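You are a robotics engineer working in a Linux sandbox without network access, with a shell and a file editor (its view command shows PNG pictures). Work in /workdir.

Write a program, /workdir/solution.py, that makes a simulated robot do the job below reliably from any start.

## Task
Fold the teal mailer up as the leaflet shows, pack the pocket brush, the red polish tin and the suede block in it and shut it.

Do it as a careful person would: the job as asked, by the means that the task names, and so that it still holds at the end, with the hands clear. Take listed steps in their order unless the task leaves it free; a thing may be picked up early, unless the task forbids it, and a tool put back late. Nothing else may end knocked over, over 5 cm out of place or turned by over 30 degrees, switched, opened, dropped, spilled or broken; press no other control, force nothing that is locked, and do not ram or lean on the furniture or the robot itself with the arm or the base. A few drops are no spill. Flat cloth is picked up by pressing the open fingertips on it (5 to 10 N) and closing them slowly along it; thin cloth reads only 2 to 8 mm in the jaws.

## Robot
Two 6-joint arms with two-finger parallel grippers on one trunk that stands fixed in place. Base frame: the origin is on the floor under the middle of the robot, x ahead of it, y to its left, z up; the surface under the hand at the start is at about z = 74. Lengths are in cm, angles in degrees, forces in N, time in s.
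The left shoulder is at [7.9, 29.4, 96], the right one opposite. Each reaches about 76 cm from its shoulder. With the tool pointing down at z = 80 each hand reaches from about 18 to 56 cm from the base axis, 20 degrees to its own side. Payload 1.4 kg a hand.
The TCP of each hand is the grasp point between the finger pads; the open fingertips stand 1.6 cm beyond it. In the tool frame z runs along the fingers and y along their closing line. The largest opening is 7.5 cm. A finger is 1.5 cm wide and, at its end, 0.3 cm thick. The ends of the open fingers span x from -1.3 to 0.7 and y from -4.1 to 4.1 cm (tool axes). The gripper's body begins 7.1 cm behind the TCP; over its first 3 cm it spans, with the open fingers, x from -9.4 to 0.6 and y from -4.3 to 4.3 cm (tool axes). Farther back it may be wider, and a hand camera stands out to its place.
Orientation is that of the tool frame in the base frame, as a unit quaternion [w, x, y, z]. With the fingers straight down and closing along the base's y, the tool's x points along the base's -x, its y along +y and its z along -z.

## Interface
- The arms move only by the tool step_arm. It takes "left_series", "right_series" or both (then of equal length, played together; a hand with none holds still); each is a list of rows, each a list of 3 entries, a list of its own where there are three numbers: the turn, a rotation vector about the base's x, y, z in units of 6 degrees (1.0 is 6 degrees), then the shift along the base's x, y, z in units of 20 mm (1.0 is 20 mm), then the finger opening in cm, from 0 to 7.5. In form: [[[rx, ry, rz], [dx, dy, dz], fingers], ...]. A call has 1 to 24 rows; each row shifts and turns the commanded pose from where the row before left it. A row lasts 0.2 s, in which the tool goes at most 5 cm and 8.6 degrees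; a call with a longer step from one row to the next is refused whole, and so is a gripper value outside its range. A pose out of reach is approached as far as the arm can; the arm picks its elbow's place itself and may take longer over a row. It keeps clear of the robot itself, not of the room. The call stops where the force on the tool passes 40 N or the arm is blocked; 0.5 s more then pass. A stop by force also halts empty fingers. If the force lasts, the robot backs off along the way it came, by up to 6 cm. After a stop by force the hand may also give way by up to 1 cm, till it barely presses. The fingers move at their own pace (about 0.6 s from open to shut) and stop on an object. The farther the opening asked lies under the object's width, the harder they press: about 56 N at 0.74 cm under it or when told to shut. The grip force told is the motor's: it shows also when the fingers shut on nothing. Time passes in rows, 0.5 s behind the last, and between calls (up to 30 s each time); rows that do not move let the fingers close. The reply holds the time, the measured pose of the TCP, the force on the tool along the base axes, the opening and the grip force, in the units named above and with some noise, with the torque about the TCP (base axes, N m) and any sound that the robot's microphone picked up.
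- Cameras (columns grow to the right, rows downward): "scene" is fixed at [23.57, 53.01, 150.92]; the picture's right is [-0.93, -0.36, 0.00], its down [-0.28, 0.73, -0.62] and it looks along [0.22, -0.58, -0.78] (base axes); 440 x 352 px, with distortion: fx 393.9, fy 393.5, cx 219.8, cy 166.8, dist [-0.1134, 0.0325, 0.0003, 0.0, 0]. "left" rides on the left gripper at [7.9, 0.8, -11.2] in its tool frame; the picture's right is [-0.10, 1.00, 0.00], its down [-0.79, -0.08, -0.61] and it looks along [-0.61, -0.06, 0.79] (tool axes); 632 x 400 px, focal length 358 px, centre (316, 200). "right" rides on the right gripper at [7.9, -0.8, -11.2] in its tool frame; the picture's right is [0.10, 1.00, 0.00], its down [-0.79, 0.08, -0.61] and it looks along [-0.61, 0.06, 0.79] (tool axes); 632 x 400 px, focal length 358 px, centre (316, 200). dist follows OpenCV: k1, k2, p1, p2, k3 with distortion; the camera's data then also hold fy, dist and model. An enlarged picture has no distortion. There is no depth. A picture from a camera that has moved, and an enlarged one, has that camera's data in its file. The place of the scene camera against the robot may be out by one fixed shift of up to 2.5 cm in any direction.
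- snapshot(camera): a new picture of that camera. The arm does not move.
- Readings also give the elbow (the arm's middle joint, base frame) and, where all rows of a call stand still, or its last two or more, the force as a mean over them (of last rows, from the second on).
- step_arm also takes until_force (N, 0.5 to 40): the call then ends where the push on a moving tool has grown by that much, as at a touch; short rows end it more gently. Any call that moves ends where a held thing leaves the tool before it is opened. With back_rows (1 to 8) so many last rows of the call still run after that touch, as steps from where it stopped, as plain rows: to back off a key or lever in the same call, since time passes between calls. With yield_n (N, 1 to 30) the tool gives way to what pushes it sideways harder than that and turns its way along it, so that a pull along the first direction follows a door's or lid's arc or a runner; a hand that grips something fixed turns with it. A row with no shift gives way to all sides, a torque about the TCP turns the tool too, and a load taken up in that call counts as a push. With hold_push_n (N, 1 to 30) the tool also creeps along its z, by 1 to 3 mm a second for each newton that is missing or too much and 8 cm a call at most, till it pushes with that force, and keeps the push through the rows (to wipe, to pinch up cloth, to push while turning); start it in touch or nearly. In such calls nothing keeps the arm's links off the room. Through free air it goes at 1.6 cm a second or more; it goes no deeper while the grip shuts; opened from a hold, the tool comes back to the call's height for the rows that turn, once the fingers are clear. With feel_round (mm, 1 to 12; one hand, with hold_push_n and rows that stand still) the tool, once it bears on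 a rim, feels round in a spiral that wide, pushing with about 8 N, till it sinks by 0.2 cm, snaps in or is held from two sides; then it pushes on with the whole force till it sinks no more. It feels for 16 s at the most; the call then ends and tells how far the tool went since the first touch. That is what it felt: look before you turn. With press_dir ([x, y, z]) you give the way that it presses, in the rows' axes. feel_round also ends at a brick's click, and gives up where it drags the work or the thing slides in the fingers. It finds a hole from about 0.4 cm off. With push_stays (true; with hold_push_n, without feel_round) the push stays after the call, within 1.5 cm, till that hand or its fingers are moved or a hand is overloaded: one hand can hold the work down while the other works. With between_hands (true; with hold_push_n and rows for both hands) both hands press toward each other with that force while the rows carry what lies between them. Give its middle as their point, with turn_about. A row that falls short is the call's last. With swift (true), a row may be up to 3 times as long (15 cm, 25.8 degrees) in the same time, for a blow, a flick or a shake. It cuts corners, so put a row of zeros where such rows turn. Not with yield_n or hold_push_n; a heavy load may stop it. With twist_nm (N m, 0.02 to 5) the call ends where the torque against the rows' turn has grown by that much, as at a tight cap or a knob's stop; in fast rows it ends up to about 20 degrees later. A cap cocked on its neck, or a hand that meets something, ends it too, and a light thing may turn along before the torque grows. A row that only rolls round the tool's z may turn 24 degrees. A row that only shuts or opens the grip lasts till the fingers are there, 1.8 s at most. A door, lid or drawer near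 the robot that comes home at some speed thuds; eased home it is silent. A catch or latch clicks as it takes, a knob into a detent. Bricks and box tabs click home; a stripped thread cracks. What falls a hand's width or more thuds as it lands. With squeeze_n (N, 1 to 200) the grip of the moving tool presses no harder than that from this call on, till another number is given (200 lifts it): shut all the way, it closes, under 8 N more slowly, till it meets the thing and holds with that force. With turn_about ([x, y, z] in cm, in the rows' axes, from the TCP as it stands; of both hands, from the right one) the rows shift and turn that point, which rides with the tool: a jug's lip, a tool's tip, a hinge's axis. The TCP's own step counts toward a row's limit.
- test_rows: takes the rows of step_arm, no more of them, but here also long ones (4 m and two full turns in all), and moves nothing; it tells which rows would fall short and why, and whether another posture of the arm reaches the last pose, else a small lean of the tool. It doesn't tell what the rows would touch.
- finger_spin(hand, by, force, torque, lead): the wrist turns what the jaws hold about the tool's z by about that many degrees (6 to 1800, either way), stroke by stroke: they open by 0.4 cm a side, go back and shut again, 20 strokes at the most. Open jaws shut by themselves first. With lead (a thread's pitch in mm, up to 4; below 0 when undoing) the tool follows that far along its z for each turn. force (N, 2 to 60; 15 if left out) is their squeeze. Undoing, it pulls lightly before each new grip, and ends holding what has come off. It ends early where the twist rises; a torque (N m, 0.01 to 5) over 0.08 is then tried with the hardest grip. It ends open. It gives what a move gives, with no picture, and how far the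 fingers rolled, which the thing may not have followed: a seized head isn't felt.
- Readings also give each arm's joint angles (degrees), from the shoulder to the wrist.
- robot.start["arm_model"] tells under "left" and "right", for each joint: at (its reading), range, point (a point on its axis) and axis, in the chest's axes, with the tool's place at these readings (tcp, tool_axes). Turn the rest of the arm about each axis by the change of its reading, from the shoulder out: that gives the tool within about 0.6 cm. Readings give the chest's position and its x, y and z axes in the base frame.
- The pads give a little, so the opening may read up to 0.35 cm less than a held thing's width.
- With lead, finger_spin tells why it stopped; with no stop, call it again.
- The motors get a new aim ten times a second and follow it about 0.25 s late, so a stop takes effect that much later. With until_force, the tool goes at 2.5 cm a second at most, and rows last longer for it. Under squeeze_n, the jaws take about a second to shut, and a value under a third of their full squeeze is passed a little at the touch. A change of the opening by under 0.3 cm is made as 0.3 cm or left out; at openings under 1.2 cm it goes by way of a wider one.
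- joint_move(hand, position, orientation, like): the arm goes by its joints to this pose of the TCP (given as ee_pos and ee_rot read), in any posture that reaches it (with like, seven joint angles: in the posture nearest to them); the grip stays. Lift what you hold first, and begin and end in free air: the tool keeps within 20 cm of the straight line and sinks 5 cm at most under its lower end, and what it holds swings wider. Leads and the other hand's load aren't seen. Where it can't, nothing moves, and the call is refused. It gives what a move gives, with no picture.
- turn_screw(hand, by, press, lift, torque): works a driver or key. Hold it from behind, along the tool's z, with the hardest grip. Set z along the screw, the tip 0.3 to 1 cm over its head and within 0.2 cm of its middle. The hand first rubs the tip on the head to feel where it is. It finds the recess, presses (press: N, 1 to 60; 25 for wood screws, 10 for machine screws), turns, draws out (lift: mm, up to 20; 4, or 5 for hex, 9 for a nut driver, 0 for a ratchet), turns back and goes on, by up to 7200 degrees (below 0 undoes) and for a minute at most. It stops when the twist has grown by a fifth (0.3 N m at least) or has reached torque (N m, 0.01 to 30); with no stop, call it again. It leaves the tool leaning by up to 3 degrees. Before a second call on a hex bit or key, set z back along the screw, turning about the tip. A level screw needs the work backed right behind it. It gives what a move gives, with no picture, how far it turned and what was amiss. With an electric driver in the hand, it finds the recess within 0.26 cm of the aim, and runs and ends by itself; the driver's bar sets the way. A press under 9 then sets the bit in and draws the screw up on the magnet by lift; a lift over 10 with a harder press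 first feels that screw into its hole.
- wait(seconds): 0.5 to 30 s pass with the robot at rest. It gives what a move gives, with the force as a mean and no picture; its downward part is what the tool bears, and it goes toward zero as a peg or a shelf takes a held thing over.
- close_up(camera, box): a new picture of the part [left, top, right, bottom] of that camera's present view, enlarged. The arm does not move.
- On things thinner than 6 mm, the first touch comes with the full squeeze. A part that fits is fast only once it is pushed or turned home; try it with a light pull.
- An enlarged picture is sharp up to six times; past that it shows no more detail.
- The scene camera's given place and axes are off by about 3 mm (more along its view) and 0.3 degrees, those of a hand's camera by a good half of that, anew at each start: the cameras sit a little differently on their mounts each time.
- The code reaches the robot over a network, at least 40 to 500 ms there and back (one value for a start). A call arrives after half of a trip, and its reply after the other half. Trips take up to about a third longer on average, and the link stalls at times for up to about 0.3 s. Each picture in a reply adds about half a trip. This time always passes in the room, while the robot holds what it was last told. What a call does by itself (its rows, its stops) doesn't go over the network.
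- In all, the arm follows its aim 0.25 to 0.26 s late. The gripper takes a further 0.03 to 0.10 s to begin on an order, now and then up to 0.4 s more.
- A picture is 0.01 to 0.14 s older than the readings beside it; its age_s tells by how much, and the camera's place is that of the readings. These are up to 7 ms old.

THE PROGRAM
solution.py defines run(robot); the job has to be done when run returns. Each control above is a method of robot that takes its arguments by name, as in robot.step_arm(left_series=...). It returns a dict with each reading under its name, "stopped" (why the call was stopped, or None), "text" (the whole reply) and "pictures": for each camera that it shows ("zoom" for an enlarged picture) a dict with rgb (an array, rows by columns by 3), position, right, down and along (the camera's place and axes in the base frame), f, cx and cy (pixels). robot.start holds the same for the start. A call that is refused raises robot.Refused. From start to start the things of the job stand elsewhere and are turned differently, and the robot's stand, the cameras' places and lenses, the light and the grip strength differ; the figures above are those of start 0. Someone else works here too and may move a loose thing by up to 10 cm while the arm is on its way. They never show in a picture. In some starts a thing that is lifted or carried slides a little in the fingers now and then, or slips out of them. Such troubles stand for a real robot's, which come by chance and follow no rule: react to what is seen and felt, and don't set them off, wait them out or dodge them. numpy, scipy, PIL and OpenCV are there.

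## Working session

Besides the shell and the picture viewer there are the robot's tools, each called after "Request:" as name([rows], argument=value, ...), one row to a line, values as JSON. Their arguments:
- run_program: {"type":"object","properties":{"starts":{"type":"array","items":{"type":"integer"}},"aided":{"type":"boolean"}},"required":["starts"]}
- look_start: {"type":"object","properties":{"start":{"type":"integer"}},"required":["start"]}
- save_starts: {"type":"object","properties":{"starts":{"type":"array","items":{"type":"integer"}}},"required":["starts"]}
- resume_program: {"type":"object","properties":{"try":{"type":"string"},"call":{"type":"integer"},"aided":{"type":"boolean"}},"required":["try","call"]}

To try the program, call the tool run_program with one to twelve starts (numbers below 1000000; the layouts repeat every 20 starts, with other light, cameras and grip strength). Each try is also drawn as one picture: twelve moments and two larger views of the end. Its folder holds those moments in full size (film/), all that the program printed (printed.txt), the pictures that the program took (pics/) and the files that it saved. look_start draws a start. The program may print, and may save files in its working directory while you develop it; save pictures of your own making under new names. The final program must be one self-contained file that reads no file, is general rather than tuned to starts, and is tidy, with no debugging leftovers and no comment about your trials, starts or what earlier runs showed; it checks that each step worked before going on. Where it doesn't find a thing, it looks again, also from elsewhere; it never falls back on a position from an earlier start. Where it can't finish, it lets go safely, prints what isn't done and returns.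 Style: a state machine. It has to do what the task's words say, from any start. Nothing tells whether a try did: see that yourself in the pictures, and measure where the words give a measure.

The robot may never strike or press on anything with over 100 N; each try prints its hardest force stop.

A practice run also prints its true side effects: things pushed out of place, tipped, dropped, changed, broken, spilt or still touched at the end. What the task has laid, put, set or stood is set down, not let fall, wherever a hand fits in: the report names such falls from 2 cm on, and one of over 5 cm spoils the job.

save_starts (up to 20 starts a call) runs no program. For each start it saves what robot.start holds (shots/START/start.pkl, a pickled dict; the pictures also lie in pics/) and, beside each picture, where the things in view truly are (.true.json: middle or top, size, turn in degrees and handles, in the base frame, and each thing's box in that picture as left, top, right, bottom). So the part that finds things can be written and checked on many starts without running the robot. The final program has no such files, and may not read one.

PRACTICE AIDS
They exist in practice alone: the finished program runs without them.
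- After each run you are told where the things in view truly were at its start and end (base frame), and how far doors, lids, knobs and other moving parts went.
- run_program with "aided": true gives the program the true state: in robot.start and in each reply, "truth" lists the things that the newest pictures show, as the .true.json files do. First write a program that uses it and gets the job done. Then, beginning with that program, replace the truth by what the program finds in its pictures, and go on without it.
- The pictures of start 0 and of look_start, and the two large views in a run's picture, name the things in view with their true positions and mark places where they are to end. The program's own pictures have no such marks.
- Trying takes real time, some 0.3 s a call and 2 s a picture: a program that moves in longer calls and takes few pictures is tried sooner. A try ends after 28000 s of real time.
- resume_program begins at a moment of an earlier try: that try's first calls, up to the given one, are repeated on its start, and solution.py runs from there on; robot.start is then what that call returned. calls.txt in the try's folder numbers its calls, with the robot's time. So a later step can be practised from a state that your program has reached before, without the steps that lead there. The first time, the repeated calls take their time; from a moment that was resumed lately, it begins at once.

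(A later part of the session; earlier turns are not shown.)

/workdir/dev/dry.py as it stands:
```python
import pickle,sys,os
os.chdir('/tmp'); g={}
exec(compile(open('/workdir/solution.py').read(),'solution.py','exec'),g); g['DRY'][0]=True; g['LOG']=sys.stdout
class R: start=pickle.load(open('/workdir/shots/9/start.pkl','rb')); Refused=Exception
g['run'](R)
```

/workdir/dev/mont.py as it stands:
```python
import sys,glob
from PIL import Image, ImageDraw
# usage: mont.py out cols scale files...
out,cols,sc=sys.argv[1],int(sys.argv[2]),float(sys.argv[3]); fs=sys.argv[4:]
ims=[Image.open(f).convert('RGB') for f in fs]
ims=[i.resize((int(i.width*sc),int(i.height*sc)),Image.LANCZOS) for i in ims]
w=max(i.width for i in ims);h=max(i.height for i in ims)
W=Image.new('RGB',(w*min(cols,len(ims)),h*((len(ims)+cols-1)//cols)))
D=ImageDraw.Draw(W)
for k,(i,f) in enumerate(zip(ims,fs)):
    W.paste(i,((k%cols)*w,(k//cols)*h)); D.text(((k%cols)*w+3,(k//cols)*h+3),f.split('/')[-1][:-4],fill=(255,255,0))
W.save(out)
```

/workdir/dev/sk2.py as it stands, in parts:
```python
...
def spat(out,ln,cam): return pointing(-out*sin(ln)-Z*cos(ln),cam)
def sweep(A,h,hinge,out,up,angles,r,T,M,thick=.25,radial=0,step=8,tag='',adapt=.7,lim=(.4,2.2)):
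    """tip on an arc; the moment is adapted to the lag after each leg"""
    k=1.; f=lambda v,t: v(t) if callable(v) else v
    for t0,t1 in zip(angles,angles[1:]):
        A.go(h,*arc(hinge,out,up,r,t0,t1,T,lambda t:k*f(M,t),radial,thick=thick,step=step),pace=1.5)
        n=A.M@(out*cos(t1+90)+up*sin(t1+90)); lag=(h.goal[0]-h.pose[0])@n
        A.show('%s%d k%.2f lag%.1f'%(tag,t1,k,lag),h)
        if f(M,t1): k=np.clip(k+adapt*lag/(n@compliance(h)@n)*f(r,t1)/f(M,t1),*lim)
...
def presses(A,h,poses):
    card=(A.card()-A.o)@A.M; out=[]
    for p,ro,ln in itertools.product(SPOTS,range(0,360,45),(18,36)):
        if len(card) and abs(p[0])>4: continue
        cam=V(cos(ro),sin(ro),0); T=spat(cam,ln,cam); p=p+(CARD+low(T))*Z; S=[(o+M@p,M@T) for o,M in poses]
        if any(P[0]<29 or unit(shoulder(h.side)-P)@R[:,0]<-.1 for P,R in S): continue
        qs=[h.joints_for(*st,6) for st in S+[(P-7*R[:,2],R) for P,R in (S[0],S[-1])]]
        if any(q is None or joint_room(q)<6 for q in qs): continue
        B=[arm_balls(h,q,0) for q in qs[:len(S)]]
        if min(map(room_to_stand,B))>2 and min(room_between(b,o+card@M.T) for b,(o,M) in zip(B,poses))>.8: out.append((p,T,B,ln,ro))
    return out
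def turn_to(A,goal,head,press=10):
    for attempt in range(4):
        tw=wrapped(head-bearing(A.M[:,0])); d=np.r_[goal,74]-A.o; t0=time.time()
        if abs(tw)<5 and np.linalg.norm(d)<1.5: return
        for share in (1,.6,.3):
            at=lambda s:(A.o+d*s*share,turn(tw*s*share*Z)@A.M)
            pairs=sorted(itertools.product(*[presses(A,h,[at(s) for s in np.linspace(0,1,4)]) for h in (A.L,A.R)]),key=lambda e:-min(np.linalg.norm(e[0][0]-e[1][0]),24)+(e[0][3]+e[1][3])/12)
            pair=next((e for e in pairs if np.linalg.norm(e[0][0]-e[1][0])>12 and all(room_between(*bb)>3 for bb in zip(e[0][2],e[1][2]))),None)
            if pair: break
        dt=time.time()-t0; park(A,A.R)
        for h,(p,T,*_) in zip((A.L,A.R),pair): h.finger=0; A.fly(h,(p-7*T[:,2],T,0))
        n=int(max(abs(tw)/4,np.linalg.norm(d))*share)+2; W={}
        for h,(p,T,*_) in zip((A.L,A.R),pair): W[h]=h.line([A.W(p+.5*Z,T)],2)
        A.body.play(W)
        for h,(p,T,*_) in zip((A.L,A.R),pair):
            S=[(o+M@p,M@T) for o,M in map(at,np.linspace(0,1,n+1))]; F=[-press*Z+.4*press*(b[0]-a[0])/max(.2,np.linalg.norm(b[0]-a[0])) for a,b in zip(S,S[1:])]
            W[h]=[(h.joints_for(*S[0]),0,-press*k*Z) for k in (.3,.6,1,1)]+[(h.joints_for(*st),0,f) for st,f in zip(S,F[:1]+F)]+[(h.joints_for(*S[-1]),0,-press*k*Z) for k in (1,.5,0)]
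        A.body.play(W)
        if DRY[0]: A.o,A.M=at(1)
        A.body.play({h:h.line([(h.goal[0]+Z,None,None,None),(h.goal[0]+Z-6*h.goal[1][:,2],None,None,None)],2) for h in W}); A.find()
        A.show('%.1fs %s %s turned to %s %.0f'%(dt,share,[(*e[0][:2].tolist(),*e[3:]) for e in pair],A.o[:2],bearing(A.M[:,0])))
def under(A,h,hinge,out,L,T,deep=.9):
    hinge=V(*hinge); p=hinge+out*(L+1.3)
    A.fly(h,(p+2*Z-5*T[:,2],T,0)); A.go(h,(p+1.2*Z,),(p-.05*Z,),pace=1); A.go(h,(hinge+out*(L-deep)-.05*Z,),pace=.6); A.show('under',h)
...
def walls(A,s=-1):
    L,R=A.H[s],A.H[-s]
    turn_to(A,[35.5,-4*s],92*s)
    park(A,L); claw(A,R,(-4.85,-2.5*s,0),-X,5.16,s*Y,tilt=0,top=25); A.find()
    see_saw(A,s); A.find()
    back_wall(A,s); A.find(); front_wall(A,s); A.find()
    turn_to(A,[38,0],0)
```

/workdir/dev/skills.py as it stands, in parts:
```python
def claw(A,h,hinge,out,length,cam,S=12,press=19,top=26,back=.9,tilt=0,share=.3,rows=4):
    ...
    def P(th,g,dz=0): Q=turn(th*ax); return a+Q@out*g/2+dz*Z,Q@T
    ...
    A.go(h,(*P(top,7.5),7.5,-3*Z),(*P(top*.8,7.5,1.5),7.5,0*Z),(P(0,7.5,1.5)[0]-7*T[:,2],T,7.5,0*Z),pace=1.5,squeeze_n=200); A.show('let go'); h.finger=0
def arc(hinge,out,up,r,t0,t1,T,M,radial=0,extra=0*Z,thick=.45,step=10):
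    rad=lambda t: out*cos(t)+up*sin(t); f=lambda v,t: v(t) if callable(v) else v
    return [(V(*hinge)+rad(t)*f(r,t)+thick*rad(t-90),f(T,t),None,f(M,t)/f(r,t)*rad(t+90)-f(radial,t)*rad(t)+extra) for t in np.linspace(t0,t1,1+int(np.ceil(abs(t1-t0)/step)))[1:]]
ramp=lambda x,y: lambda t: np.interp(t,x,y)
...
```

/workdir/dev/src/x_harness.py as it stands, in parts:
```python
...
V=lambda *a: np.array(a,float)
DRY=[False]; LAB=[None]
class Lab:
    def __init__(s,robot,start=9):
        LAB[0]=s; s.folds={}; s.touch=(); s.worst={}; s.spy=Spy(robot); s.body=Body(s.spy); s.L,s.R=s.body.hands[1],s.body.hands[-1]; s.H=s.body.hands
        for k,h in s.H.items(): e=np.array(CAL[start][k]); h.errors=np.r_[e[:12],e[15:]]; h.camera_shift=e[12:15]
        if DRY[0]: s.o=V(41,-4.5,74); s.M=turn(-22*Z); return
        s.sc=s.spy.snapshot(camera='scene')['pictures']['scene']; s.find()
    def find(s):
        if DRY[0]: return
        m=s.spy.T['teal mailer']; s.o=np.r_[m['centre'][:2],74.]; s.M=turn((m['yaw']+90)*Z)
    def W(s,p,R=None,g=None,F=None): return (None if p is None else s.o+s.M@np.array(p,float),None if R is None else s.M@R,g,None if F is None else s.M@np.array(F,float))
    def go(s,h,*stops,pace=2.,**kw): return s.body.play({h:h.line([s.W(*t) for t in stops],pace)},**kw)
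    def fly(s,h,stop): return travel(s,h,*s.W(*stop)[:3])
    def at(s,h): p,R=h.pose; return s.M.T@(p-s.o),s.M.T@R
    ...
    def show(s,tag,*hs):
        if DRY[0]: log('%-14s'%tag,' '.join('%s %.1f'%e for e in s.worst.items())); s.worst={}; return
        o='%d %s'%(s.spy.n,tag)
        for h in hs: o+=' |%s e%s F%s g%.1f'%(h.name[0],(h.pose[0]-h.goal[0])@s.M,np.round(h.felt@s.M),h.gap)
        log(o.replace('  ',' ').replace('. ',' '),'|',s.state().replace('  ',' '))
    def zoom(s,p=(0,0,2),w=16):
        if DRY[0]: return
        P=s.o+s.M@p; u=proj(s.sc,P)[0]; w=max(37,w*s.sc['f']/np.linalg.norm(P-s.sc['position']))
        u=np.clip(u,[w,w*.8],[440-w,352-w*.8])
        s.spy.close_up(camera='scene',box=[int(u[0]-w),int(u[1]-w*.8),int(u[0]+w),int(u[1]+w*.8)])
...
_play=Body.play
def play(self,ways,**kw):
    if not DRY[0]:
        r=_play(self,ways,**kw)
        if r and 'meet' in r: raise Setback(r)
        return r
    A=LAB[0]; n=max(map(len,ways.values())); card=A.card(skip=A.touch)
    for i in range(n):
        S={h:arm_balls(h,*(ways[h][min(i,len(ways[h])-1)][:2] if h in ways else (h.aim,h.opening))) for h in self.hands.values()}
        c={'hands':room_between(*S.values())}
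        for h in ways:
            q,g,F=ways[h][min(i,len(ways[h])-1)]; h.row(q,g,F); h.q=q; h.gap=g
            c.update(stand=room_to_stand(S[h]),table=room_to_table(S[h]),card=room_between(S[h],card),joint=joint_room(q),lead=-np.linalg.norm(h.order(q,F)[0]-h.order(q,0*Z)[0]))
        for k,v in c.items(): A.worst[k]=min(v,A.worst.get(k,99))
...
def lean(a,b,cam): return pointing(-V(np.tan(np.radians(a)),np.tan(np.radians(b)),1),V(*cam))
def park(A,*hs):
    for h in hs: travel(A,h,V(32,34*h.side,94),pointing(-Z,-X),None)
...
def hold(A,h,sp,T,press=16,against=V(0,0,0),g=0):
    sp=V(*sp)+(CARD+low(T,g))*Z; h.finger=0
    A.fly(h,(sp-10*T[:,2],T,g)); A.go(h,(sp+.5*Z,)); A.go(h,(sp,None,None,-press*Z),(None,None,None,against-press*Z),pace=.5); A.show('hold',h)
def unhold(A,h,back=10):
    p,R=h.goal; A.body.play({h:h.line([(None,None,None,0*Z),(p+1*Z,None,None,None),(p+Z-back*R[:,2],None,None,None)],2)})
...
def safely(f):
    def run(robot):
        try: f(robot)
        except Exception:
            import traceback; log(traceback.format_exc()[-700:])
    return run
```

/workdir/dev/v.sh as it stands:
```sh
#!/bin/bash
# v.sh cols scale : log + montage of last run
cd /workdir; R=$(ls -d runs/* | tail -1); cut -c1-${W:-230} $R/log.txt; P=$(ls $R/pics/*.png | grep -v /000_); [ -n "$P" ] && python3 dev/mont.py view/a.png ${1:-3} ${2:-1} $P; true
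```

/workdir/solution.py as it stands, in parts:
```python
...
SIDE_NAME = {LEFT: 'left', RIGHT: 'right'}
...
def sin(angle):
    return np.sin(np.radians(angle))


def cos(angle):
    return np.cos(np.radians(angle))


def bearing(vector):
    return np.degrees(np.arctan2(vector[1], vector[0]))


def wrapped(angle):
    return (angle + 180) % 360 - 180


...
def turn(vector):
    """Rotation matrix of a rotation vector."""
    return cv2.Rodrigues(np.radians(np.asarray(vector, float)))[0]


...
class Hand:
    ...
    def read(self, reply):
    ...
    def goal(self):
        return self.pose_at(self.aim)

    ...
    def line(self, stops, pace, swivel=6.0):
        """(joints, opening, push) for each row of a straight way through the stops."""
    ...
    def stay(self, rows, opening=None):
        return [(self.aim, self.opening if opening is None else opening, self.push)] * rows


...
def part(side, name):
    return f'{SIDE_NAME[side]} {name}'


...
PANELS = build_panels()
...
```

```bash
cd /workdir
python3 - <<'E'
s=open('dev/src/x_harness.py').read()
s=s.replace("        if DRY[0]: s.o=V(41","""        for k,h in s.H.items():
            if RESUMED: t=RESUMED[k]; h.told=(np.array(t[0]),np.array(t[1])); h.play=np.array(t[2]); h.aim=np.array(t[3]); h.opening=t[4]; h.push=np.array(t[5]); h.finger=t[6]
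        if DRY[0]: s.o=V(41""")
s=s.replace("        r=_play(self,ways,**kw)\n","        r=_play(self,ways,**kw)\n        TOLD[LAB[0].spy.n+RES0]={k:[np.asarray(v).tolist() for v in (*h.told,h.play,h.aim,h.opening,h.push,h.finger)] for k,h in self.hands.items()}; pickle.dump(TOLD,open('told.pkl','wb'))\n")
s=s.replace("DRY=[False];","TOLD={}; DRY=[False];").replace("o='%d %s'%(s.spy.n,tag)","o='%d %s'%(s.spy.n+RES0,tag)")
open('dev/src/x_harness.py','w').write(s)
s=open('dev/sk2.py').read()
s=s.replace("if len(card) and abs(p[0])>4: continue","if abs(p[0])<4 and abs(p[1])<8: continue").replace("def turn_to(A,goal,head,press=10)","def turn_to(A,goal,head,press=16)").replace("+.4*press*(b[0]-a[0])","+.33*press*(b[0]-a[0])")
s=s.replace("        for share in (1,.6,.3):","        tw=tw*1.1+np.clip(tw,-3,3)\n        for share in (1,.6,.3):")
s=s.replace("    turn_to(A,[38,0],0)\n","    park(A,R); swivel(A,L,s,[38,0],0)\n")
s+='''
def swivel(A,h,s,goal,head):
    T=spat(-X,10,s*Y); p=V(-5.55,2.6*s,2.6); h.finger=0
    A.fly(h,(p-7*T[:,2],T,4.5)); A.go(h,(p,)); A.body.play({h:h.stay(5,0)},squeeze_n=20); A.show('pinched',h)
    tw=wrapped(head-bearing(A.M[:,0])); d=np.r_[goal,74]-A.o
    A.body.play({h:h.line([(A.o+d*k+turn(tw*k*Z)@A.M@p,turn(tw*k*Z)@A.M@T,None,None) for k in np.linspace(0,1,7)[1:]],2,7.5)},squeeze_n=20); A.show('swung',h)
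    if DRY[0]: A.o=np.r_[goal,74.]; A.M=turn(head*Z)
    A.body.play({h:h.stay(3,4)+h.line([(h.goal[0]-7*h.goal[1][:,2],None,4,None)],2)},squeeze_n=200); A.find(); A.show('at %s %.0f'%(A.o[:2],bearing(A.M[:,0])))
def hold_floor(A,s): hold(A,A.H[-s],(0,-3*s,0),spat(-s*Y,28,-s*Y),press=16)
def ear(A,s,wall,top=140):
    h=A.H[s]; e=1 if wall=='back' else -1; w=A.folds[wall]; along=V(e*cos(w),0,sin(w)); inward=V(-e*sin(w),0,cos(w))
    H=V(4.85*e,7.84*s,.08)+2.1*along; T=spat(s*Y,50,s*Y); p=H+3.3*s*Y-1.1*inward; A.touch=(wall,part(s,wall+' ear'))
    A.fly(h,(p-6*T[:,2],T,0)); A.go(h,(p,))
    sweep(A,h,H,s*Y,inward,[-10,45,95,top],3.3,T,ramp([0,15,40],[0,6,4]),thick=.35,step=14,adapt=.3)
    A.go(h,*arc(H,s*Y,inward,3.5,top,60,T,0,step=25),(H+7*s*Y+2*inward+2*Z,),pace=2); A.show('free'); A.touch=(); A.folds[part(s,wall+' ear')]=73
def side_wall(A,s):
    h=A.H[s]; T=spat(s*Y,55,-X); P=lambda b,z,a=0: V(a,b*s,z)
    claw(A,h,(0,13.28*s,0),s*Y,5.55,-X,tilt=0,top=25); A.find()
    under(A,h,(0,13.4*s,0),s*Y,5.4,T,deep=.7); A.touch=[n for n in PANELS if SIDE_NAME[s] in n and 'wing' not in n]
    A.go(h,(P(17.6,1.7),None,None,P(-1.5,1.5)),(P(16.8,2.6),None,None,P(-1.5,1.5)),pace=.7); A.show('lifted',h)
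    A.go(h,(P(15.6,2.3),None,None,P(-2.5,1.)),(P(14.9,2.2),None,None,P(-2.5,1.5)),pace=.7); A.show('wedged',h)
    sweep(A,h,P(8.08,.1),s*Y,Z,[17,40,70,100],7.1,T,ramp([20,40,70,100],[14,10,10,14]),thick=0,adapt=.4)
    J=lean(-20,0,-X); k=np.sign(J[:,1]@P(-1,0)); h.finger=0
    tip=lambda b,z,g,T=J,F=P(0,0): (P(b,z,-.7)-k*g/2*T[:,1],T,g,F)
    A.go(h,tip(9.5,7.6,0,lean(-10,35*s,-X)),tip(10.8,8.5,0),tip(10.8,8.5,7.5),pace=1); A.show('jaws',h); h.finger=k*3.75
    for pts in (((8,8.8,P(-2,0)),(5.8,8.2,P(-2,-1))),((4.3,6.2,P(-1,-2)),),((4.5,4,P(0,-2.3)),),((5.1,2.4,P(1,-2)),)):
        A.go(h,*[tip(b,z,7.5,F=F) for b,z,F in pts],pace=1); A.show(pts[-1][:2],h)
    A.zoom((0,8*s,3),9); h.finger=0
    for g in (5,3,1.5,0):
        A.go(h,(P(7.85+g*.13,2.2,-.7),J,g,P(0,-2)),(None,),(None,),squeeze_n=20); A.show('gap %s'%g,h)
    A.zoom((0,8*s,3),9)
    A.go(h,(None,None,3,0*Z),(None,),(None,),squeeze_n=200); A.show('open',h)
    A.go(h,(P(7.85,2.2,-.7)-9*J[:,2],)); A.show('free'); A.touch=()
    A.folds.update({part(s,n):90 for n in ('outer','top','inner','front ear','back ear')})
def ears(A):
    for s in (1,-1):
        A.find(); hold_floor(A,s); ear(A,s,'front'); ear(A,s,'back'); 
        if s==1: unhold(A,A.H[-s]); park(A,A.H[-s])
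'''
s=s.replace("def arc(","def arc(")
open('dev/sk2.py','w').write(s)
s=open('dev/src/x_harness.py').read()
s=s.replace("    def go(s,h,*stops,pace=2.,**kw): return s.body.play({h:h.line([s.W(*t) for t in stops],pace)},**kw)","    def go(s,h,*stops,pace=2.,**kw): return s.body.play({h:h.line([s.W(*t) for t in stops],pace)},**kw)\n    def truth(s,n): return s.spy.T['teal mailer '+n]['now']")
open('dev/src/x_harness.py','w').write(s)
E
cat > dev/b.sh <<'E'
#!/bin/bash
cd /workdir; (cat dev/src/[a-w]_*.py; python3 - $RES <<'P'
import sys,glob,pickle
a=sys.argv[1:]; print('RESUMED=%r; RES0=%s'%((pickle.load(open(glob.glob('runs/%s_*/told.pkl'%a[0])[0],'rb'))[int(a[1])],a[1]) if a else (None,0)))
P
cat dev/src/x_harness.py dev/skills.py dev/sk2.py dev/$1.py; echo "run=safely(run)") > solution.py; python3 -c "import ast;ast.parse(open('solution.py').read())"
E
cat > dev/x11.py <<'E'
def run(robot):
    A=Lab(robot); walls(A); A.folds.update(front=70,back=66); ears(A); A.zoom(); side_wall(A,-1); unhold(A,A.L); park(A,A.L,A.R); A.zoom()
E
dev/b.sh x11; python3 dev/dry.py 2>&1 | cut -c1-120 | sed -n '/pinched/,$p'
```

```text
,4.5)); A.go(h,(p,)); A.body.play({h:h.stay(5,0)},squeeze_n=20); A.show('pinched',h)
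    ~~~~~^^^^^^^^^^^^^^^^^^^^^^
  File "solution.py", line 440, in fly
    def fly(s,h,stop): return travel(s,h,*s.W(*stop)[:3])
                              ~~~~~~^^^^^^^^^^^^^^^^^^^^^
  File "solution.py", line 484, in travel
    try: way=h.swing([(p+shifts[i],T,g,None) for p,T,i in ((p0,R0,a),(place,R,b)) if i]+[(place,R,g,None)])
             ~~~~~~~^^^^^^^^^^^^^^^^^^^^^^^^^^^^^^^^^^^^^^^^^^^^^^^^^^^^^^^^^^^^^^^^^^^^^^^^^^^^^^^^^^^^^^^
  File "solution.py", line 214, in swing
    raise Setback(f'the {self.name} hand does not reach {np.round(place)}')
Setback: the right hand does not reach [33. 11. 83.]
```

```bash
cd /workdir; sed -i 's/T=spat(-X,10,s\*Y); p=V(-5.55,2.6\*s,2.6)/T=lean(-6,20*s,s*Y); p=V(-5.6,-3.8*s,2.6)/' dev/sk2.py; dev/b.sh x11; python3 dev/dry.py 2>&1 | cut -c1-120 | sed -n '/pinched/,$p'
```

```text
pinched        hands 8.0 stand 4.8 table 9.0 card -0.2 joint 14.0 lead -0.0
swung          hands 10.9 stand 5.5 table 10.0 card -1.6 joint 35.2 lead -0.0
at [38.  0.] 0 hands 19.7 stand 9.4 table 10.0 card 1.2 joint 62.0 lead -0.0
hold           hands 24.3 stand 12.0 table 6.0 card 4.0 joint 58.1 lead -6.8
45 k1.00 lag0.0 hands 9.2 stand 8.7 table 1.3 card 8.5 joint 17.2 lead -1.4
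95 k1.00 lag0.0 hands 6.7 stand 13.2 table 2.5 card 7.3 joint 36.5 lead -0.7
140 k1.00 lag0.0 hands 4.3 stand 13.0 table 2.4 card 7.0 joint 37.9 lead -0.7
free           hands 5.3 stand 12.6 table 2.6 card 6.9 joint 34.5 lead -0.0
45 k1.00 lag0.0 hands 9.2 stand 15.4 table 1.1 card 0.5 joint 34.2 lead -1.0
95 k1.00 lag0.0 hands 6.7 stand 19.0 table 2.6 card 3.0 joint 35.7 lead -0.6
140 k1.00 lag0.0 hands 4.3 stand 19.0 table 2.5 card 1.1 joint 36.9 lead -0.6
free           hands 5.3 stand 18.8 table 2.7 card 2.2 joint 34.3 lead -0.0
hold           hands 13.7 stand 15.7 table 6.0 card 2.5 joint 20.9 lead -6.7
45 k1.00 lag0.0 hands 9.2 stand 8.7 table 1.3 card 8.5 joint 24.3 lead -1.4
95 k1.00 lag0.0 hands 6.7 stand 13.2 table 2.5 card 7.3 joint 38.1 lead -0.8
140 k1.00 lag0.0 hands 4.3 stand 12.9 table 2.4 card 7.0 joint 39.5 lead -0.7
free           hands 5.3 stand 12.6 table 2.6 card 6.9 joint 37.9 lead -0.0
45 k1.00 lag0.0 hands 9.2 stand 15.4 table 1.1 card 0.5 joint 32.4 lead -1.0
95 k1.00 lag0.0 hands 6.7 stand 18.9 table 2.6 card 3.0 joint 39.3 lead -0.6
140 k1.00 lag0.0 hands 4.3 stand 18.8 table 2.5 card 1.1 joint 40.8 lead -0.6
free           hands 5.3 stand 18.7 table 2.7 card 2.2 joint 35.3 lead -0.0
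claw d6.45 5.65 5.45 hands 2.1 stand 9.6 table 5.0 card -0.7 joint 33.8 lead -4.2
let go         hands 2.1 stand 9.6 table 7.4 card -0.7 joint 33.9 lead -3.6
under          hands 12.7 stand 9.6 table 1.5 card 5.3 joint 32.5 lead -0.0
lifted         hands 17.1 stand 9.6 table 2.1 card 9.4 joint 32.3 lead -0.9
wedged         hands 15.5 stand 9.6 table 3.7 card 7.8 joint 32.2 lead -1.1
40 k1.00 lag0.0 hands 13.3 stand 9.6 table 4.6 card 6.3 joint 32.2 lead -0.8
70 k1.00 lag0.0 hands 9.8 stand 9.6 table 6.9 card 4.0 joint 32.3 lead -0.6
100 k1.00 lag0.0 hands 6.2 stand 9.6 table 8.6 card 1.6 joint 33.1 lead -0.5
jaws           hands 4.9 stand 6.0 table 9.6 card 2.5 joint 39.8 lead -0.3
tion.py", line 703, in run
    A=Lab(robot); walls(A); A.folds.update(front=70,back=66); ears(A); A.zoom(); side_wall(A,-1); unhold(A,A.L); park(A,
                                                                                 ~~~~~~~~~^^^^^^
  File "solution.py", line 690, in side_wall
    A.go(h,*[tip(b,z,7.5,F=F) for b,z,F in pts],pace=1); A.show(pts[-1][:2],h)
                                                         ~~~~~~^^^^^^^^^^^^^^^
  File "solution.py", line 448, in show
    if DRY[0]: log('%-14s'%tag,' '.join('%s %.1f'%e for e in s.worst.items())); s.worst={}; return
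                   ~~~~~~~^~~~
TypeError: not all arguments converted during string formatting
```

```bash
cd /workdir; sed -i 's/5.55,-X,tilt=0/5.55,-X,tilt=15/; s/A.show(pts\[-1\]\[:2\],h)/A.show(str(pts[-1][:2]),h)/' dev/sk2.py; dev/b.sh x11; python3 dev/dry.py 2>&1 | cut -c1-120 | sed -n '/claw d6.45/,$p' | grep -v lag
```

```text
claw d6.45 5.65 5.45 hands 1.2 stand 5.4 table 5.2 card -0.0 joint 40.9 lead -6.0
let go         hands 1.3 stand 5.9 table 7.6 card -0.6 joint 52.7 lead -3.8
under          hands 12.3 stand 7.1 table 1.5 card 7.5 joint 32.5 lead -0.0
lifted         hands 17.1 stand 9.6 table 2.1 card 9.4 joint 32.3 lead -0.9
wedged         hands 15.5 stand 9.6 table 3.7 card 7.8 joint 32.2 lead -1.1
jaws           hands 4.9 stand 6.0 table 9.6 card 2.5 joint 39.8 lead -0.3
(5.8, 8.2)     hands 2.7 stand 5.8 table 15.7 card 6.4 joint 54.6 lead -1.2
(4.3, 6.2)     hands 0.8 stand 5.0 table 13.7 card 5.5 joint 60.5 lead -0.7
(4.5, 4)       hands 0.9 stand 4.7 table 11.5 card 4.8 joint 58.9 lead -1.0
(5.1, 2.4)     hands 1.3 stand 4.7 table 9.9 card 4.2 joint 56.8 lead -1.4
gap 5          hands 2.5 stand 4.7 table 9.7 card 4.2 joint 57.3 lead -0.7
gap 3          hands 2.5 stand 4.7 table 9.7 card 4.1 joint 57.7 lead -0.7
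gap 1.5        hands 2.3 stand 4.7 table 9.7 card 4.1 joint 58.1 lead -0.7
gap 0          hands 2.1 stand 4.7 table 9.7 card 4.1 joint 58.5 lead -0.7
open           hands 2.1 stand 4.7 table 9.7 card 4.1 joint 58.5 lead -0.0
free           hands 2.2 stand 3.7 table 11.4 card 4.1 joint 56.1 lead -0.0
```

Request:
run_program(starts=[9], aided=true)

```text
start 9: the program ran to its end; ended at 280 s after 128 calls; force stops 0; side effects: none; picture: runs/048_start9/film.png
truly, at the start (base frame, cm): teal mailer middle [41.1, -4.5, 74.1], turned -112.0 degrees; pocket brush middle [53.4, 19.4, 75.0], turned -10.0 degrees; teal mailer inside top [41.5, -4.6, 74.2], turned -112.0 degrees; red polish tin middle [65.1, -39.6, 74.9], turned 12.0 degrees; suede block middle [43.8, -28.6, 74.9], turned 52.0 degrees; teal mailer front wall middle [34.3, -1.7, 74.1], turned to 0.0 degrees (shut 90.0, open 0.0); teal mailer right inner wall middle [34.9, -19.5, 74.1], turned to -0.0 degrees (shut 90.0, open 0.0); teal mailer left front ear middle [38.2, 7.5, 74.1], turned to -0.0 degrees (shut 90.0, open 0.0); teal mailer right wall top middle [36.0, -17.0, 74.1], turned to -0.0 degrees (shut 90.0, open 0.0); teal mailer right outer wall middle [37.0, -14.4, 74.1], turned to -0.0 degrees (shut 90.0, open 0.0); teal mailer right front ear middle [30.6, -10.9, 74.1], turned to -0.0 degrees (shut 90.0, open 0.0); teal mailer right back ear middle [44.1, -16.4, 74.1], turned to 0.0 degrees (shut 90.0, open 0.0); teal mailer left outer wall middle [45.2, 5.4, 74.1], turned to -0.0 degrees (shut 90.0, open 0.0); teal mailer left wall top middle [46.3, 8.0, 74.1], turned to -0.0 degrees (shut 90.0, open 0.0); teal mailer right lid wing middle [51.4, -18.6, 74.1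], turned to 0.0 degrees (shut 90.0, open 0.0); teal mailer left inner wall middle [47.3, 10.6, 74.1], turned to -0.0 degrees (shut 90.0, open 0.0)
truly, at the end (base frame, cm): teal mailer middle [37.3, 0.3, 74.1], turned -90.0 degrees; pocket brush middle [53.4, 19.4, 75.0], turned -10.0 degrees; teal mailer inside top [37.7, 0.3, 74.2], turned -90.0 degrees; red polish tin middle [65.1, -39.6, 74.9], turned 12.0 degrees; suede block middle [43.8, -27.9, 74.9], turned 52.0 degrees; teal mailer left inner wall middle [37.2, 16.6, 74.1], turned to -0.0 degrees (shut 90.0, open 0.0); teal mailer right inner wall middle [37.5, -16.0, 74.2], turned to 0.4 degrees (shut 90.0, open 0.0); teal mailer left wall top middle [37.2, 13.9, 74.1], turned to -0.0 degrees (shut 90.0, open 0.0); teal mailer right wall top middle [37.4, -13.2, 74.1], turned to 0.3 degrees (shut 90.0, open 0.0); teal mailer left front ear middle [32.9, 8.7, 77.2], turned to 73.5 degrees (shut 90.0, open 0.0); teal mailer left outer wall middle [37.2, 11.0, 74.1], turned to 0.2 degrees (shut 90.0, open 0.0); teal mailer right front ear middle [33.1, -8.2, 77.2], turned to 72.6 degrees (shut 90.0, open 0.0); teal mailer right outer wall middle [37.4, -10.4, 74.1], turned to 0.2 degrees (shut 90.0, open 0.0); teal mailer left back ear middle [42.4, 8.9, 77.2], turned to 71.7 degrees (shut 90.0, open 0.0); teal mailer left lid wing middle [49.1, 9.6, 81.3], turned to -0.2 degrees (shut 90.0, open 0.0); teal mailer right back ear middle [44.0, -9.5, 75.8], turned to -1.5 degrees (shut 90.0, open 0.0)
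truly, parts that move: teal mailer front wall turns from 90 (shut) to 0 (open) degrees: 0 at the start, 0 to 139.1 on the way, 60.4 at the end; teal mailer right inner wall turns from 90 (shut) to 0 (open) degrees: -0 at the start, -0.1 to 0.4 on the way, 0.4 at the end; teal mailer left front ear turns from 90 (shut) to 0 (open) degrees: -0 at the start, -2.4 to 143.8 on the way, 73.5 at the end; teal mailer right wall top turns from 90 (shut) to 0 (open) degrees: -0 at the start, -0 to 1.3 on the way, 0.3 at the end; teal mailer right outer wall turns from 90 (shut) to 0 (open) degrees: -0 at the start, -0 to 0.3 on the way, 0.2 at the end; teal mailer right front ear turns from 90 (shut) to 0 (open) degrees: -0 at the start, -2.4 to 141.3 on the way, 72.6 at the end; teal mailer right back ear turns from 90 (shut) to 0 (open) degrees: 0 at the start, -2.7 to 0.1 on the way, -1.5 at the end; teal mailer left outer wall turns from 90 (shut) to 0 (open) degrees: -0 at the start, -0 to 0.5 on the way, 0.2 at the end
```

```bash
cd /workdir; dev/v.sh 4 .6 | sed 's/| M \[0. 0. 0.1\] y0 t0/|/' | awk 'NR<4 || /pinched/{f=(NR>3)} NR<4||f'
```

```text
8 0.2s 1 [(-7.5, 3.0, 18, 180), (18.0, 4.0, 18, 225)] turned to [36.2 1 ] -78 | 
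14 0.3s 1 [(-7.5, 3.0, 18, 180), (18.0, 4.0, 18, 0)] turned to [35.5 2.8] -88 | 
19 claw d6.06 6.14 5.03 | M [-0.2 0.  0.1] y0 t0 FW=9
63 pinched |r e[ 0.4 -0.2 -0.4] F[-0 0 -2.] g0.1 | M [-0.1 0.1 0.1] y1 t0 BW=62 FW=83
64 swung |r e[-0.1 -0.1 -0.2] F[-0 0 -1.] g0.1 | M [2.7 1.7 0.3] y88 t2 BW=62 FW=82
65 at [37.3 0.4] 0 | BW=62 FW=71
68 hold |r e[-0.4 -0.3 -0.3] F[ 0  1 -18.] g0.0 | BW=62 FW=71
71 45 k1.00 lag0.1 |l e[-0.1 0.1 -0.2] F[ 1 -2 -2.] g0.0 | BW=62 FW=85 LFE=43
72 95 k1.05 lag-0.3 |l e[-0.2 -0.3 0.1] F[ 0 -1 -1.] g0.0 | BW=62 FW=68 LFE=105
73 140 k0.81 lag-0.5 |l e[-0.6 -0.1 -0.1] F[-0 -1 -2.] g0.0 | BW=62 FW=62 LFE=144
74 free | BW=62 FW=62 LFE=74
77 45 k1.00 lag-0.2 |l e[-0.4 -0 -0.2] F[-0 -1 0.] g0.0 | BW=78 FW=62 LBE=47 LFE=74
78 95 k0.91 lag-0.4 |l e[-0.1 -0.4 0.1] F[ 1 -1 -0.] g0.0 | BW=61 FW=62 LBE=105 LFE=74
79 140 k0.64 lag-0.2 |l e[ 0.1 -0.2 -0.1] F[ 0 -0 -0.] g0.0 | BW=55 FW=62 LBE=141 LFE=74
80 free | BW=55 FW=62 LBE=72
85 hold |l e[-0.1 0.5 -0.2] F[ 1 -2 -21.] g0.0 | BW=55 FW=62 LBE=72 LFE=74
88 45 k1.00 lag0.0 |r e[-0.2 0.1 0 ] F[ 0 0 -0.] g0.0 | M [-0.1 0.  0.1] y0 t0 BW=55 FW=82 LBE=72 LFE=74 RFE=43
89 95 k1.01 lag-0.2 |r e[-0.3 0.2 -0 ] F[ 0 1 -0.] g0.0 | M [-0.1 0.  0.1] y0 t0 BW=55 FW=69 LBE=72 LFE=74 RFE=100
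90 140 k0.85 lag-0.6 |r e[-0.7 0 -0.3] F[-0 0 -0.] g0.0 | M [-0.1 0.  0.1] y0 t0 BW=55 FW=62 LBE=72 LFE=74 RFE=141
91 free | M [-0.1 0.  0.1] y0 t0 BW=55 FW=62 LBE=72 LFE=74 RFE=73
94 45 k1.00 lag-0.6 |r e[-0.7 0.3 -0.1] F[-1 -1 2.] g0.0 | BW=46 FW=62 LBE=72 LFE=74 RFE=73
95 95 k0.72 lag-0.4 |r e[-0.2 0.4 0.2] F[ 0 -0 0.] g0.0 | BW=46 FW=62 LBE=72 LFE=74 RFE=73
96 140 k0.45 lag0.0 |r e[-0 0 -0.] F[ 0 1 -1.] g0.0 | BW=46 FW=62 LBE=72 LFE=74 RFE=73
97 free | BW=46 FW=62 LBE=72 LFE=74
102 claw d6.45 6.33 5.29 | BW=46 FW=61 LBE=72 LFE=74 RFE=75
103 let go | BW=46 FW=61 LBE=72 LFE=74 RFE=73
106 under |r e[ 0.4 -0.8 0.2] F[-0 7 -4.] g0.0 | BW=46 FW=61 LBE=72 LFE=74
107 lifted |r e[-0.2 0.8 0.6] F[-0 -1 2.] g0.0 | BW=46 FW=61 LBE=72 LFE=74 RFE=73
108 wedged |r e[-0.2 0.9 0.7] F[-0 -1 1.] g0.0 | BW=46 FW=61 LBE=72 LFE=74 RFE=73
109 40 k1.00 lag-0.6 |r e[-0.1 0.5 0.3] F[-0 -1 0.] g0.0 | BW=46 FW=61 LBE=72 LFE=74 RFE=73
110 70 k0.63 lag-0.5 |r e[-0.2 0.4 0.1] F[ 0 -1 0.] g0.0 | BW=46 FW=61 LBE=72 LFE=74 RFE=73
111 100 k0.40 lag-0.1 |r e[-0.5 0.1 -0.2] F[ 1 1 -1.] g0.0 | BW=46 FW=61 LBE=72 LFE=74 RFE=73
112 jaws |r e[-0.1 0.2 -0 ] F[ 1 0 -2.] g7.5 | BW=46 FW=61 LBE=72 LFE=74 RFE=73
113 (5.8, 8.2) |r e[-0.3 1 -0.1] F[-0 -1 1.] g7.5 | BW=46 FW=61 LBE=72 LFE=74 RFE=73
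114 (4.3, 6.2) |r e[-0.6 0.2 -0.6] F[1 0 0.] g7.5 | BW=46 FW=61 LBE=72 LFE=74 RFE=73
115 (4.5, 4) |r e[-0.8 -0.5 -0.8] F[ 1 0 -3.] g7.5 | BW=46 FW=61 LBE=72 LFE=74 RFE=73
116 (5.1, 2.4) |r e[-1 -1 -0.9] F[ 1 0 -2.] g7.5 | BW=46 FW=61 LBE=72 LFE=74 RFE=73
118 gap 5 |r e[-0.7 -0.2 -0.9] F[0 0 1.] g5.5 | BW=46 FW=61 LBE=72 LFE=74 RFE=73
119 gap 3 |r e[-0.6 -0.3 -0.7] F[ 0 -0 -0.] g3.0 | BW=46 FW=61 LBE=72 LFE=74 RFE=73
120 gap 1.5 |r e[-0.6 -0.3 -0.7] F[ 0 0 -1.] g1.5 | BW=46 FW=61 LBE=72 LFE=74 RFE=74
121 gap 0 |r e[-0.5 -0.1 -0.6] F[-0 -0 0.] g0.1 | M [ 0. -0.1 0.1] y0 t0 BW=46 FW=60 LBE=72 LFE=74 RFE=90
123 open |r e[-0.4 -0 -0.5] F[ 1 -0 -0.] g3.0 | M [ 0. -0.1 0.1] y0 t0 BW=46 FW=60 LBE=72 LFE=74 RFE=73
124 free | M [ 0. -0.1 0.1] y0 t0 BW=46 FW=60 LBE=72 LFE=74 RFE=73
```

```bash
cd /workdir
python3 - <<'E'
s=open('dev/sk2.py').read()
s=s.replace("w=A.folds[wall]; along","w=A.folds[wall]=A.folds[wall] if DRY[0] else A.truth(wall+' wall'); along").replace("H=V(4.85*e,7.84*s,.08)+2.1*along","H=V(4.85*e,7.84*s,.08)+1.7*along").replace("-1.1*inward; A.touch","-.9*inward; A.touch")
s=s.replace("    claw(A,h,(0,13.28*s,0),s*Y,5.55,-X,tilt=0,top=25); A.find()\n","").replace("    claw(A,h,(0,13.28*s,0),s*Y,5.55,-X,tilt=15,top=25); A.find()\n","")
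open('dev/sk2.py','w').write(s)
E
cat > dev/x12.py <<'E'
def run(robot):
    A=Lab(robot); A.folds.update(front=62,back=55); A.folds.update({n:73 for n in ('left front ear','left back ear','right front ear')}); s=-1; h=A.R
    ear(A,s,'back',130); unhold(A,A.L); park(A,A.L)
    for a,kw in ((0,dict(tilt=15)),(0,dict(tilt=0)),(-3,dict(tilt=0)),(-3,dict(tilt=0,S=8,press=16))):
        A.find(); claw(A,h,(a,13.28*s,0),s*Y,5.55,-X,top=22,**kw)
        if A.truth('right wall top')+A.truth('right inner wall')>6: break
    A.zoom((0,-14,0),9); A.find(); hold_floor(A,s); side_wall(A,-1); unhold(A,A.L); park(A,A.L,A.R); A.zoom()
E
RES="048 91" dev/b.sh x12
```

```text
(no output)
```

Request:
resume_program(try="048_start9", call=91, aided=true)

```text
start 9: the program ran to its end; ended at 331 s after 58 calls; force stops 0; side effects: none; picture: runs/049_start9/film.png
truly, at the start (base frame, cm): teal mailer middle [41.1, -4.5, 74.1], turned -112.0 degrees; pocket brush middle [53.4, 19.4, 75.0], turned -10.0 degrees; teal mailer inside top [41.5, -4.6, 74.2], turned -112.0 degrees; red polish tin middle [65.1, -39.6, 74.9], turned 12.0 degrees; suede block middle [43.8, -28.6, 74.9], turned 52.0 degrees; teal mailer front wall middle [34.3, -1.7, 74.1], turned to 0.0 degrees (shut 90.0, open 0.0); teal mailer right inner wall middle [34.9, -19.5, 74.1], turned to -0.0 degrees (shut 90.0, open 0.0); teal mailer left front ear middle [38.2, 7.5, 74.1], turned to -0.0 degrees (shut 90.0, open 0.0); teal mailer right wall top middle [36.0, -17.0, 74.1], turned to -0.0 degrees (shut 90.0, open 0.0); teal mailer right outer wall middle [37.0, -14.4, 74.1], turned to -0.0 degrees (shut 90.0, open 0.0); teal mailer right front ear middle [30.6, -10.9, 74.1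], turned to -0.0 degrees (shut 90.0, open 0.0); teal mailer right back ear middle [44.1, -16.4, 74.1], turned to 0.0 degrees (shut 90.0, open 0.0); teal mailer left outer wall middle [45.2, 5.4, 74.1], turned to -0.0 degrees (shut 90.0, open 0.0); teal mailer left wall top middle [46.3, 8.0, 74.1], turned to -0.0 degrees (shut 90.0, open 0.0); teal mailer right lid wing middle [51.4, -18.6, 74.1], turned to 0.0 degrees (shut 90.0, open 0.0); teal mailer left inner wall middle [47.3, 10.6, 74.1], turned to -0.0 degrees (shut 90.0, open 0.0)
truly, at the end (base frame, cm): teal mailer middle [37.3, 0.1, 74.1], turned -89.0 degrees; pocket brush middle [53.4, 19.4, 75.0], turned -10.0 degrees; teal mailer inside top [37.7, 0.1, 74.2], turned -89.0 degrees; red polish tin middle [65.1, -39.6, 74.9], turned 12.0 degrees; suede block middle [43.8, -28.5, 74.9], turned 52.0 degrees; teal mailer left inner wall middle [37.1, 16.4, 74.1], turned to -0.0 degrees (shut 90.0, open 0.0); teal mailer right inner wall middle [37.5, -16.2, 74.3], turned to 3.4 degrees (shut 90.0, open 0.0); teal mailer left wall top middle [37.2, 13.6, 74.1], turned to -0.0 degrees (shut 90.0, open 0.0); teal mailer right wall top middle [37.4, -13.4, 74.1], turned to -0.0 degrees (shut 90.0, open 0.0); teal mailer left front ear middle [33.1, 8.5, 77.2], turned to 73.3 degrees (shut 90.0, open 0.0); teal mailer right front ear middle [33.2, -8.4, 77.2], turned to 72.6 degrees (shut 90.0, open 0.0); teal mailer left outer wall middle [37.2, 10.8, 74.1], turned to 0.1 degrees (shut 90.0, open 0.0); teal mailer right outer wall middle [37.4, -10.6, 74.1], turned to 0.0 degrees (shut 90.0, open 0.0); teal mailer left back ear middle [42.5, 8.7, 77.2], turned to 71.4 degrees (shut 90.0, open 0.0); teal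 mailer right back ear middle [44.1, -9.8, 75.7], turned to -1.4 degrees (shut 90.0, open 0.0); teal mailer left lid wing middle [49.3, 9.4, 81.0], turned to -0.2 degrees (shut 90.0, open 0.0)
truly, parts that move: teal mailer front wall turns from 90 (shut) to 0 (open) degrees: 0 at the start, 0 to 139.1 on the way, 63.3 at the end; teal mailer right inner wall turns from 90 (shut) to 0 (open) degrees: -0 at the start, -0.6 to 16.3 on the way, 3.4 at the end; teal mailer left front ear turns from 90 (shut) to 0 (open) degrees: -0 at the start, -2.4 to 143.8 on the way, 73.3 at the end; teal mailer right wall top turns from 90 (shut) to 0 (open) degrees: -0 at the start, -0 to 11.7 on the way, -0 at the end; teal mailer right outer wall turns from 90 (shut) to 0 (open) degrees: -0 at the start, -0.1 to 0.3 on the way, 0 at the end; teal mailer right front ear turns from 90 (shut) to 0 (open) degrees: -0 at the start, -2.4 to 141.3 on the way, 72.6 at the end; teal mailer right back ear turns from 90 (shut) to 0 (open) degrees: 0 at the start, -1.8 to 0.1 on the way, -1.4 at the end; teal mailer left outer wall turns from 90 (shut) to 0 (open) degrees: -0 at the start, -0 to 0.5 on the way, 0.1 at the end
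```

```bash
cd /workdir; dev/v.sh 2 .8 | sed 's/| M \[0. 0. 0.1\] y0 t0/|/; s/LBE=7. LFE=7. //'
```

```text
95 45 k1.00 lag-0.5 |r e[-0.5 0.2 -0 ] F[-1 -0 1.] g0.0 | M [0.1 0. 0.1] y0 t0 BW=42 FW=62 RFE=73
96 95 k0.78 lag-0.3 |r e[-0.4 0.4 0.1] F[ 0 -1 1.] g0.0 | M [0.1 0. 0.1] y0 t0 BW=42 FW=62 RFE=73
97 130 k0.53 lag-0.1 |r e[-0.1 0.2 -0 ] F[ 0 1 -1.] g0.0 | M [0.1 0. 0.1] y0 t0 BW=42 FW=62 RFE=73
98 free | M [0.1 0. 0.1] y0 t0 BW=42 FW=62 LBE=72 LFE=74
104 claw d6.45 6.47 5.40 | M [ 0. -0.3 0.1] y0 t0 BW=42 FW=60 RFE=75
105 let go | M [-0.2 -0.2 0.1] y1 t0 BW=43 FW=60 LFE=74 RFE=73
109 claw d6.45 6.62 5.44 | M [ 0.1 -0.1 0.1] y0 t0 BW=43 FW=60 RFE=72
110 let go | M [-0. -0.1 0.1] y0 t0 BW=43 FW=60 LFE=73 RFE=72
114 claw d6.45 6.44 5.37 | M [ 0.1 -0.  0.1] y0 t0 BW=43 FW=63 RFE=77 RIW=16 RWT=12
115 let go | M [0.1 0.1 0.1] y0 t0 BW=43 FW=63 LFE=73 RFE=73 RIW=2
119 claw d6.45 6.36 5.55 | M [ 0.1 -0.1 0.1] y-1 t0 BW=43 FW=64 RFE=85 RIW=2
120 let go | M [ 0.1 -0.1 0.1] y-1 t0 BW=43 FW=64 LFE=73 RFE=73 RIW=2
124 hold |l e[-0  0.6 -0.2] F[ 0 -2 -20.] g0.0 | BW=44 FW=64 RFE=73 RIW=2
127 under |r e[ 0.4 -0.8 0.2] F[ 1 7 -4.] g0.0 | BW=44 FW=64 RIW=2
128 lifted |r e[-0.1 0.7 0.6] F[-0 -1 1.] g0.0 | BW=44 FW=64 RFE=73 RIW=3
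129 wedged |r e[-0.1 0.9 1 ] F[0 0 0.] g0.0 | BW=44 FW=64 RFE=73 RIW=3
130 40 k1.00 lag-0.7 |r e[-0.1 0.5 0.5] F[ 0 0 -1.] g0.0 | BW=44 FW=64 RFE=73 RIW=3
131 70 k0.56 lag-0.5 |r e[-0.3 0.4 0.3] F[ 1 -0 0.] g0.0 | BW=44 FW=64 RFE=73 RIW=3
132 100 k0.40 lag-0.2 |r e[-0.3 0.2 0.1] F[ 1 1 -1.] g0.0 | BW=44 FW=64 RFE=73 RIW=3
133 jaws |r e[-0.1 0.1 0.1] F[ 1 0 -3.] g7.4 | BW=44 FW=64 RFE=73 RIW=3
134 (5.8, 8.2) |r e[-0.1 0.9 -0.2] F[ 0 -0 -0.] g7.4 | BW=44 FW=64 RFE=73 RIW=3
135 (4.3, 6.2) |r e[-0.5 0.1 -0.4] F[ 1 1 -2.] g7.4 | BW=44 FW=64 RFE=73 RIW=3
136 (4.5, 4) |r e[-0.8 -0.5 -0.6] F[ 1 1 -4.] g7.4 | BW=44 FW=64 RFE=73 RIW=3
137 (5.1, 2.4) |r e[-1 -0.9 -0.6] F[ 1 1 -4.] g7.4 | BW=44 FW=64 RFE=73 RIW=3
139 gap 5 |r e[-0.6 -0.2 -0.5] F[ 1 1 -3.] g5.4 | BW=44 FW=64 RFE=73 RIW=3
140 gap 3 |r e[-0.6 -0.2 -0.4] F[ 1 0 -3.] g3.0 | BW=44 FW=64 RFE=73 RIW=3
141 gap 1.5 |r e[-0.6 -0.3 -0.6] F[ 1 0 -2.] g1.6 | BW=44 FW=64 RFE=74 RIW=3
142 gap 0 |r e[-0.6 -0.1 -0.6] F[ 0 -0 -1.] g0.1 | M [0. 0. 0.1] y1 t0 BW=44 FW=63 RFE=89 RIW=3
144 open |r e[-0.4 -0.1 -0.5] F[ 0 -0 0.] g3.0 | M [0. 0. 0.1] y1 t0 BW=44 FW=63 RFE=73 RIW=3
145 free | M [0. 0. 0.1] y1 t0 BW=44 FW=63 RFE=73
```

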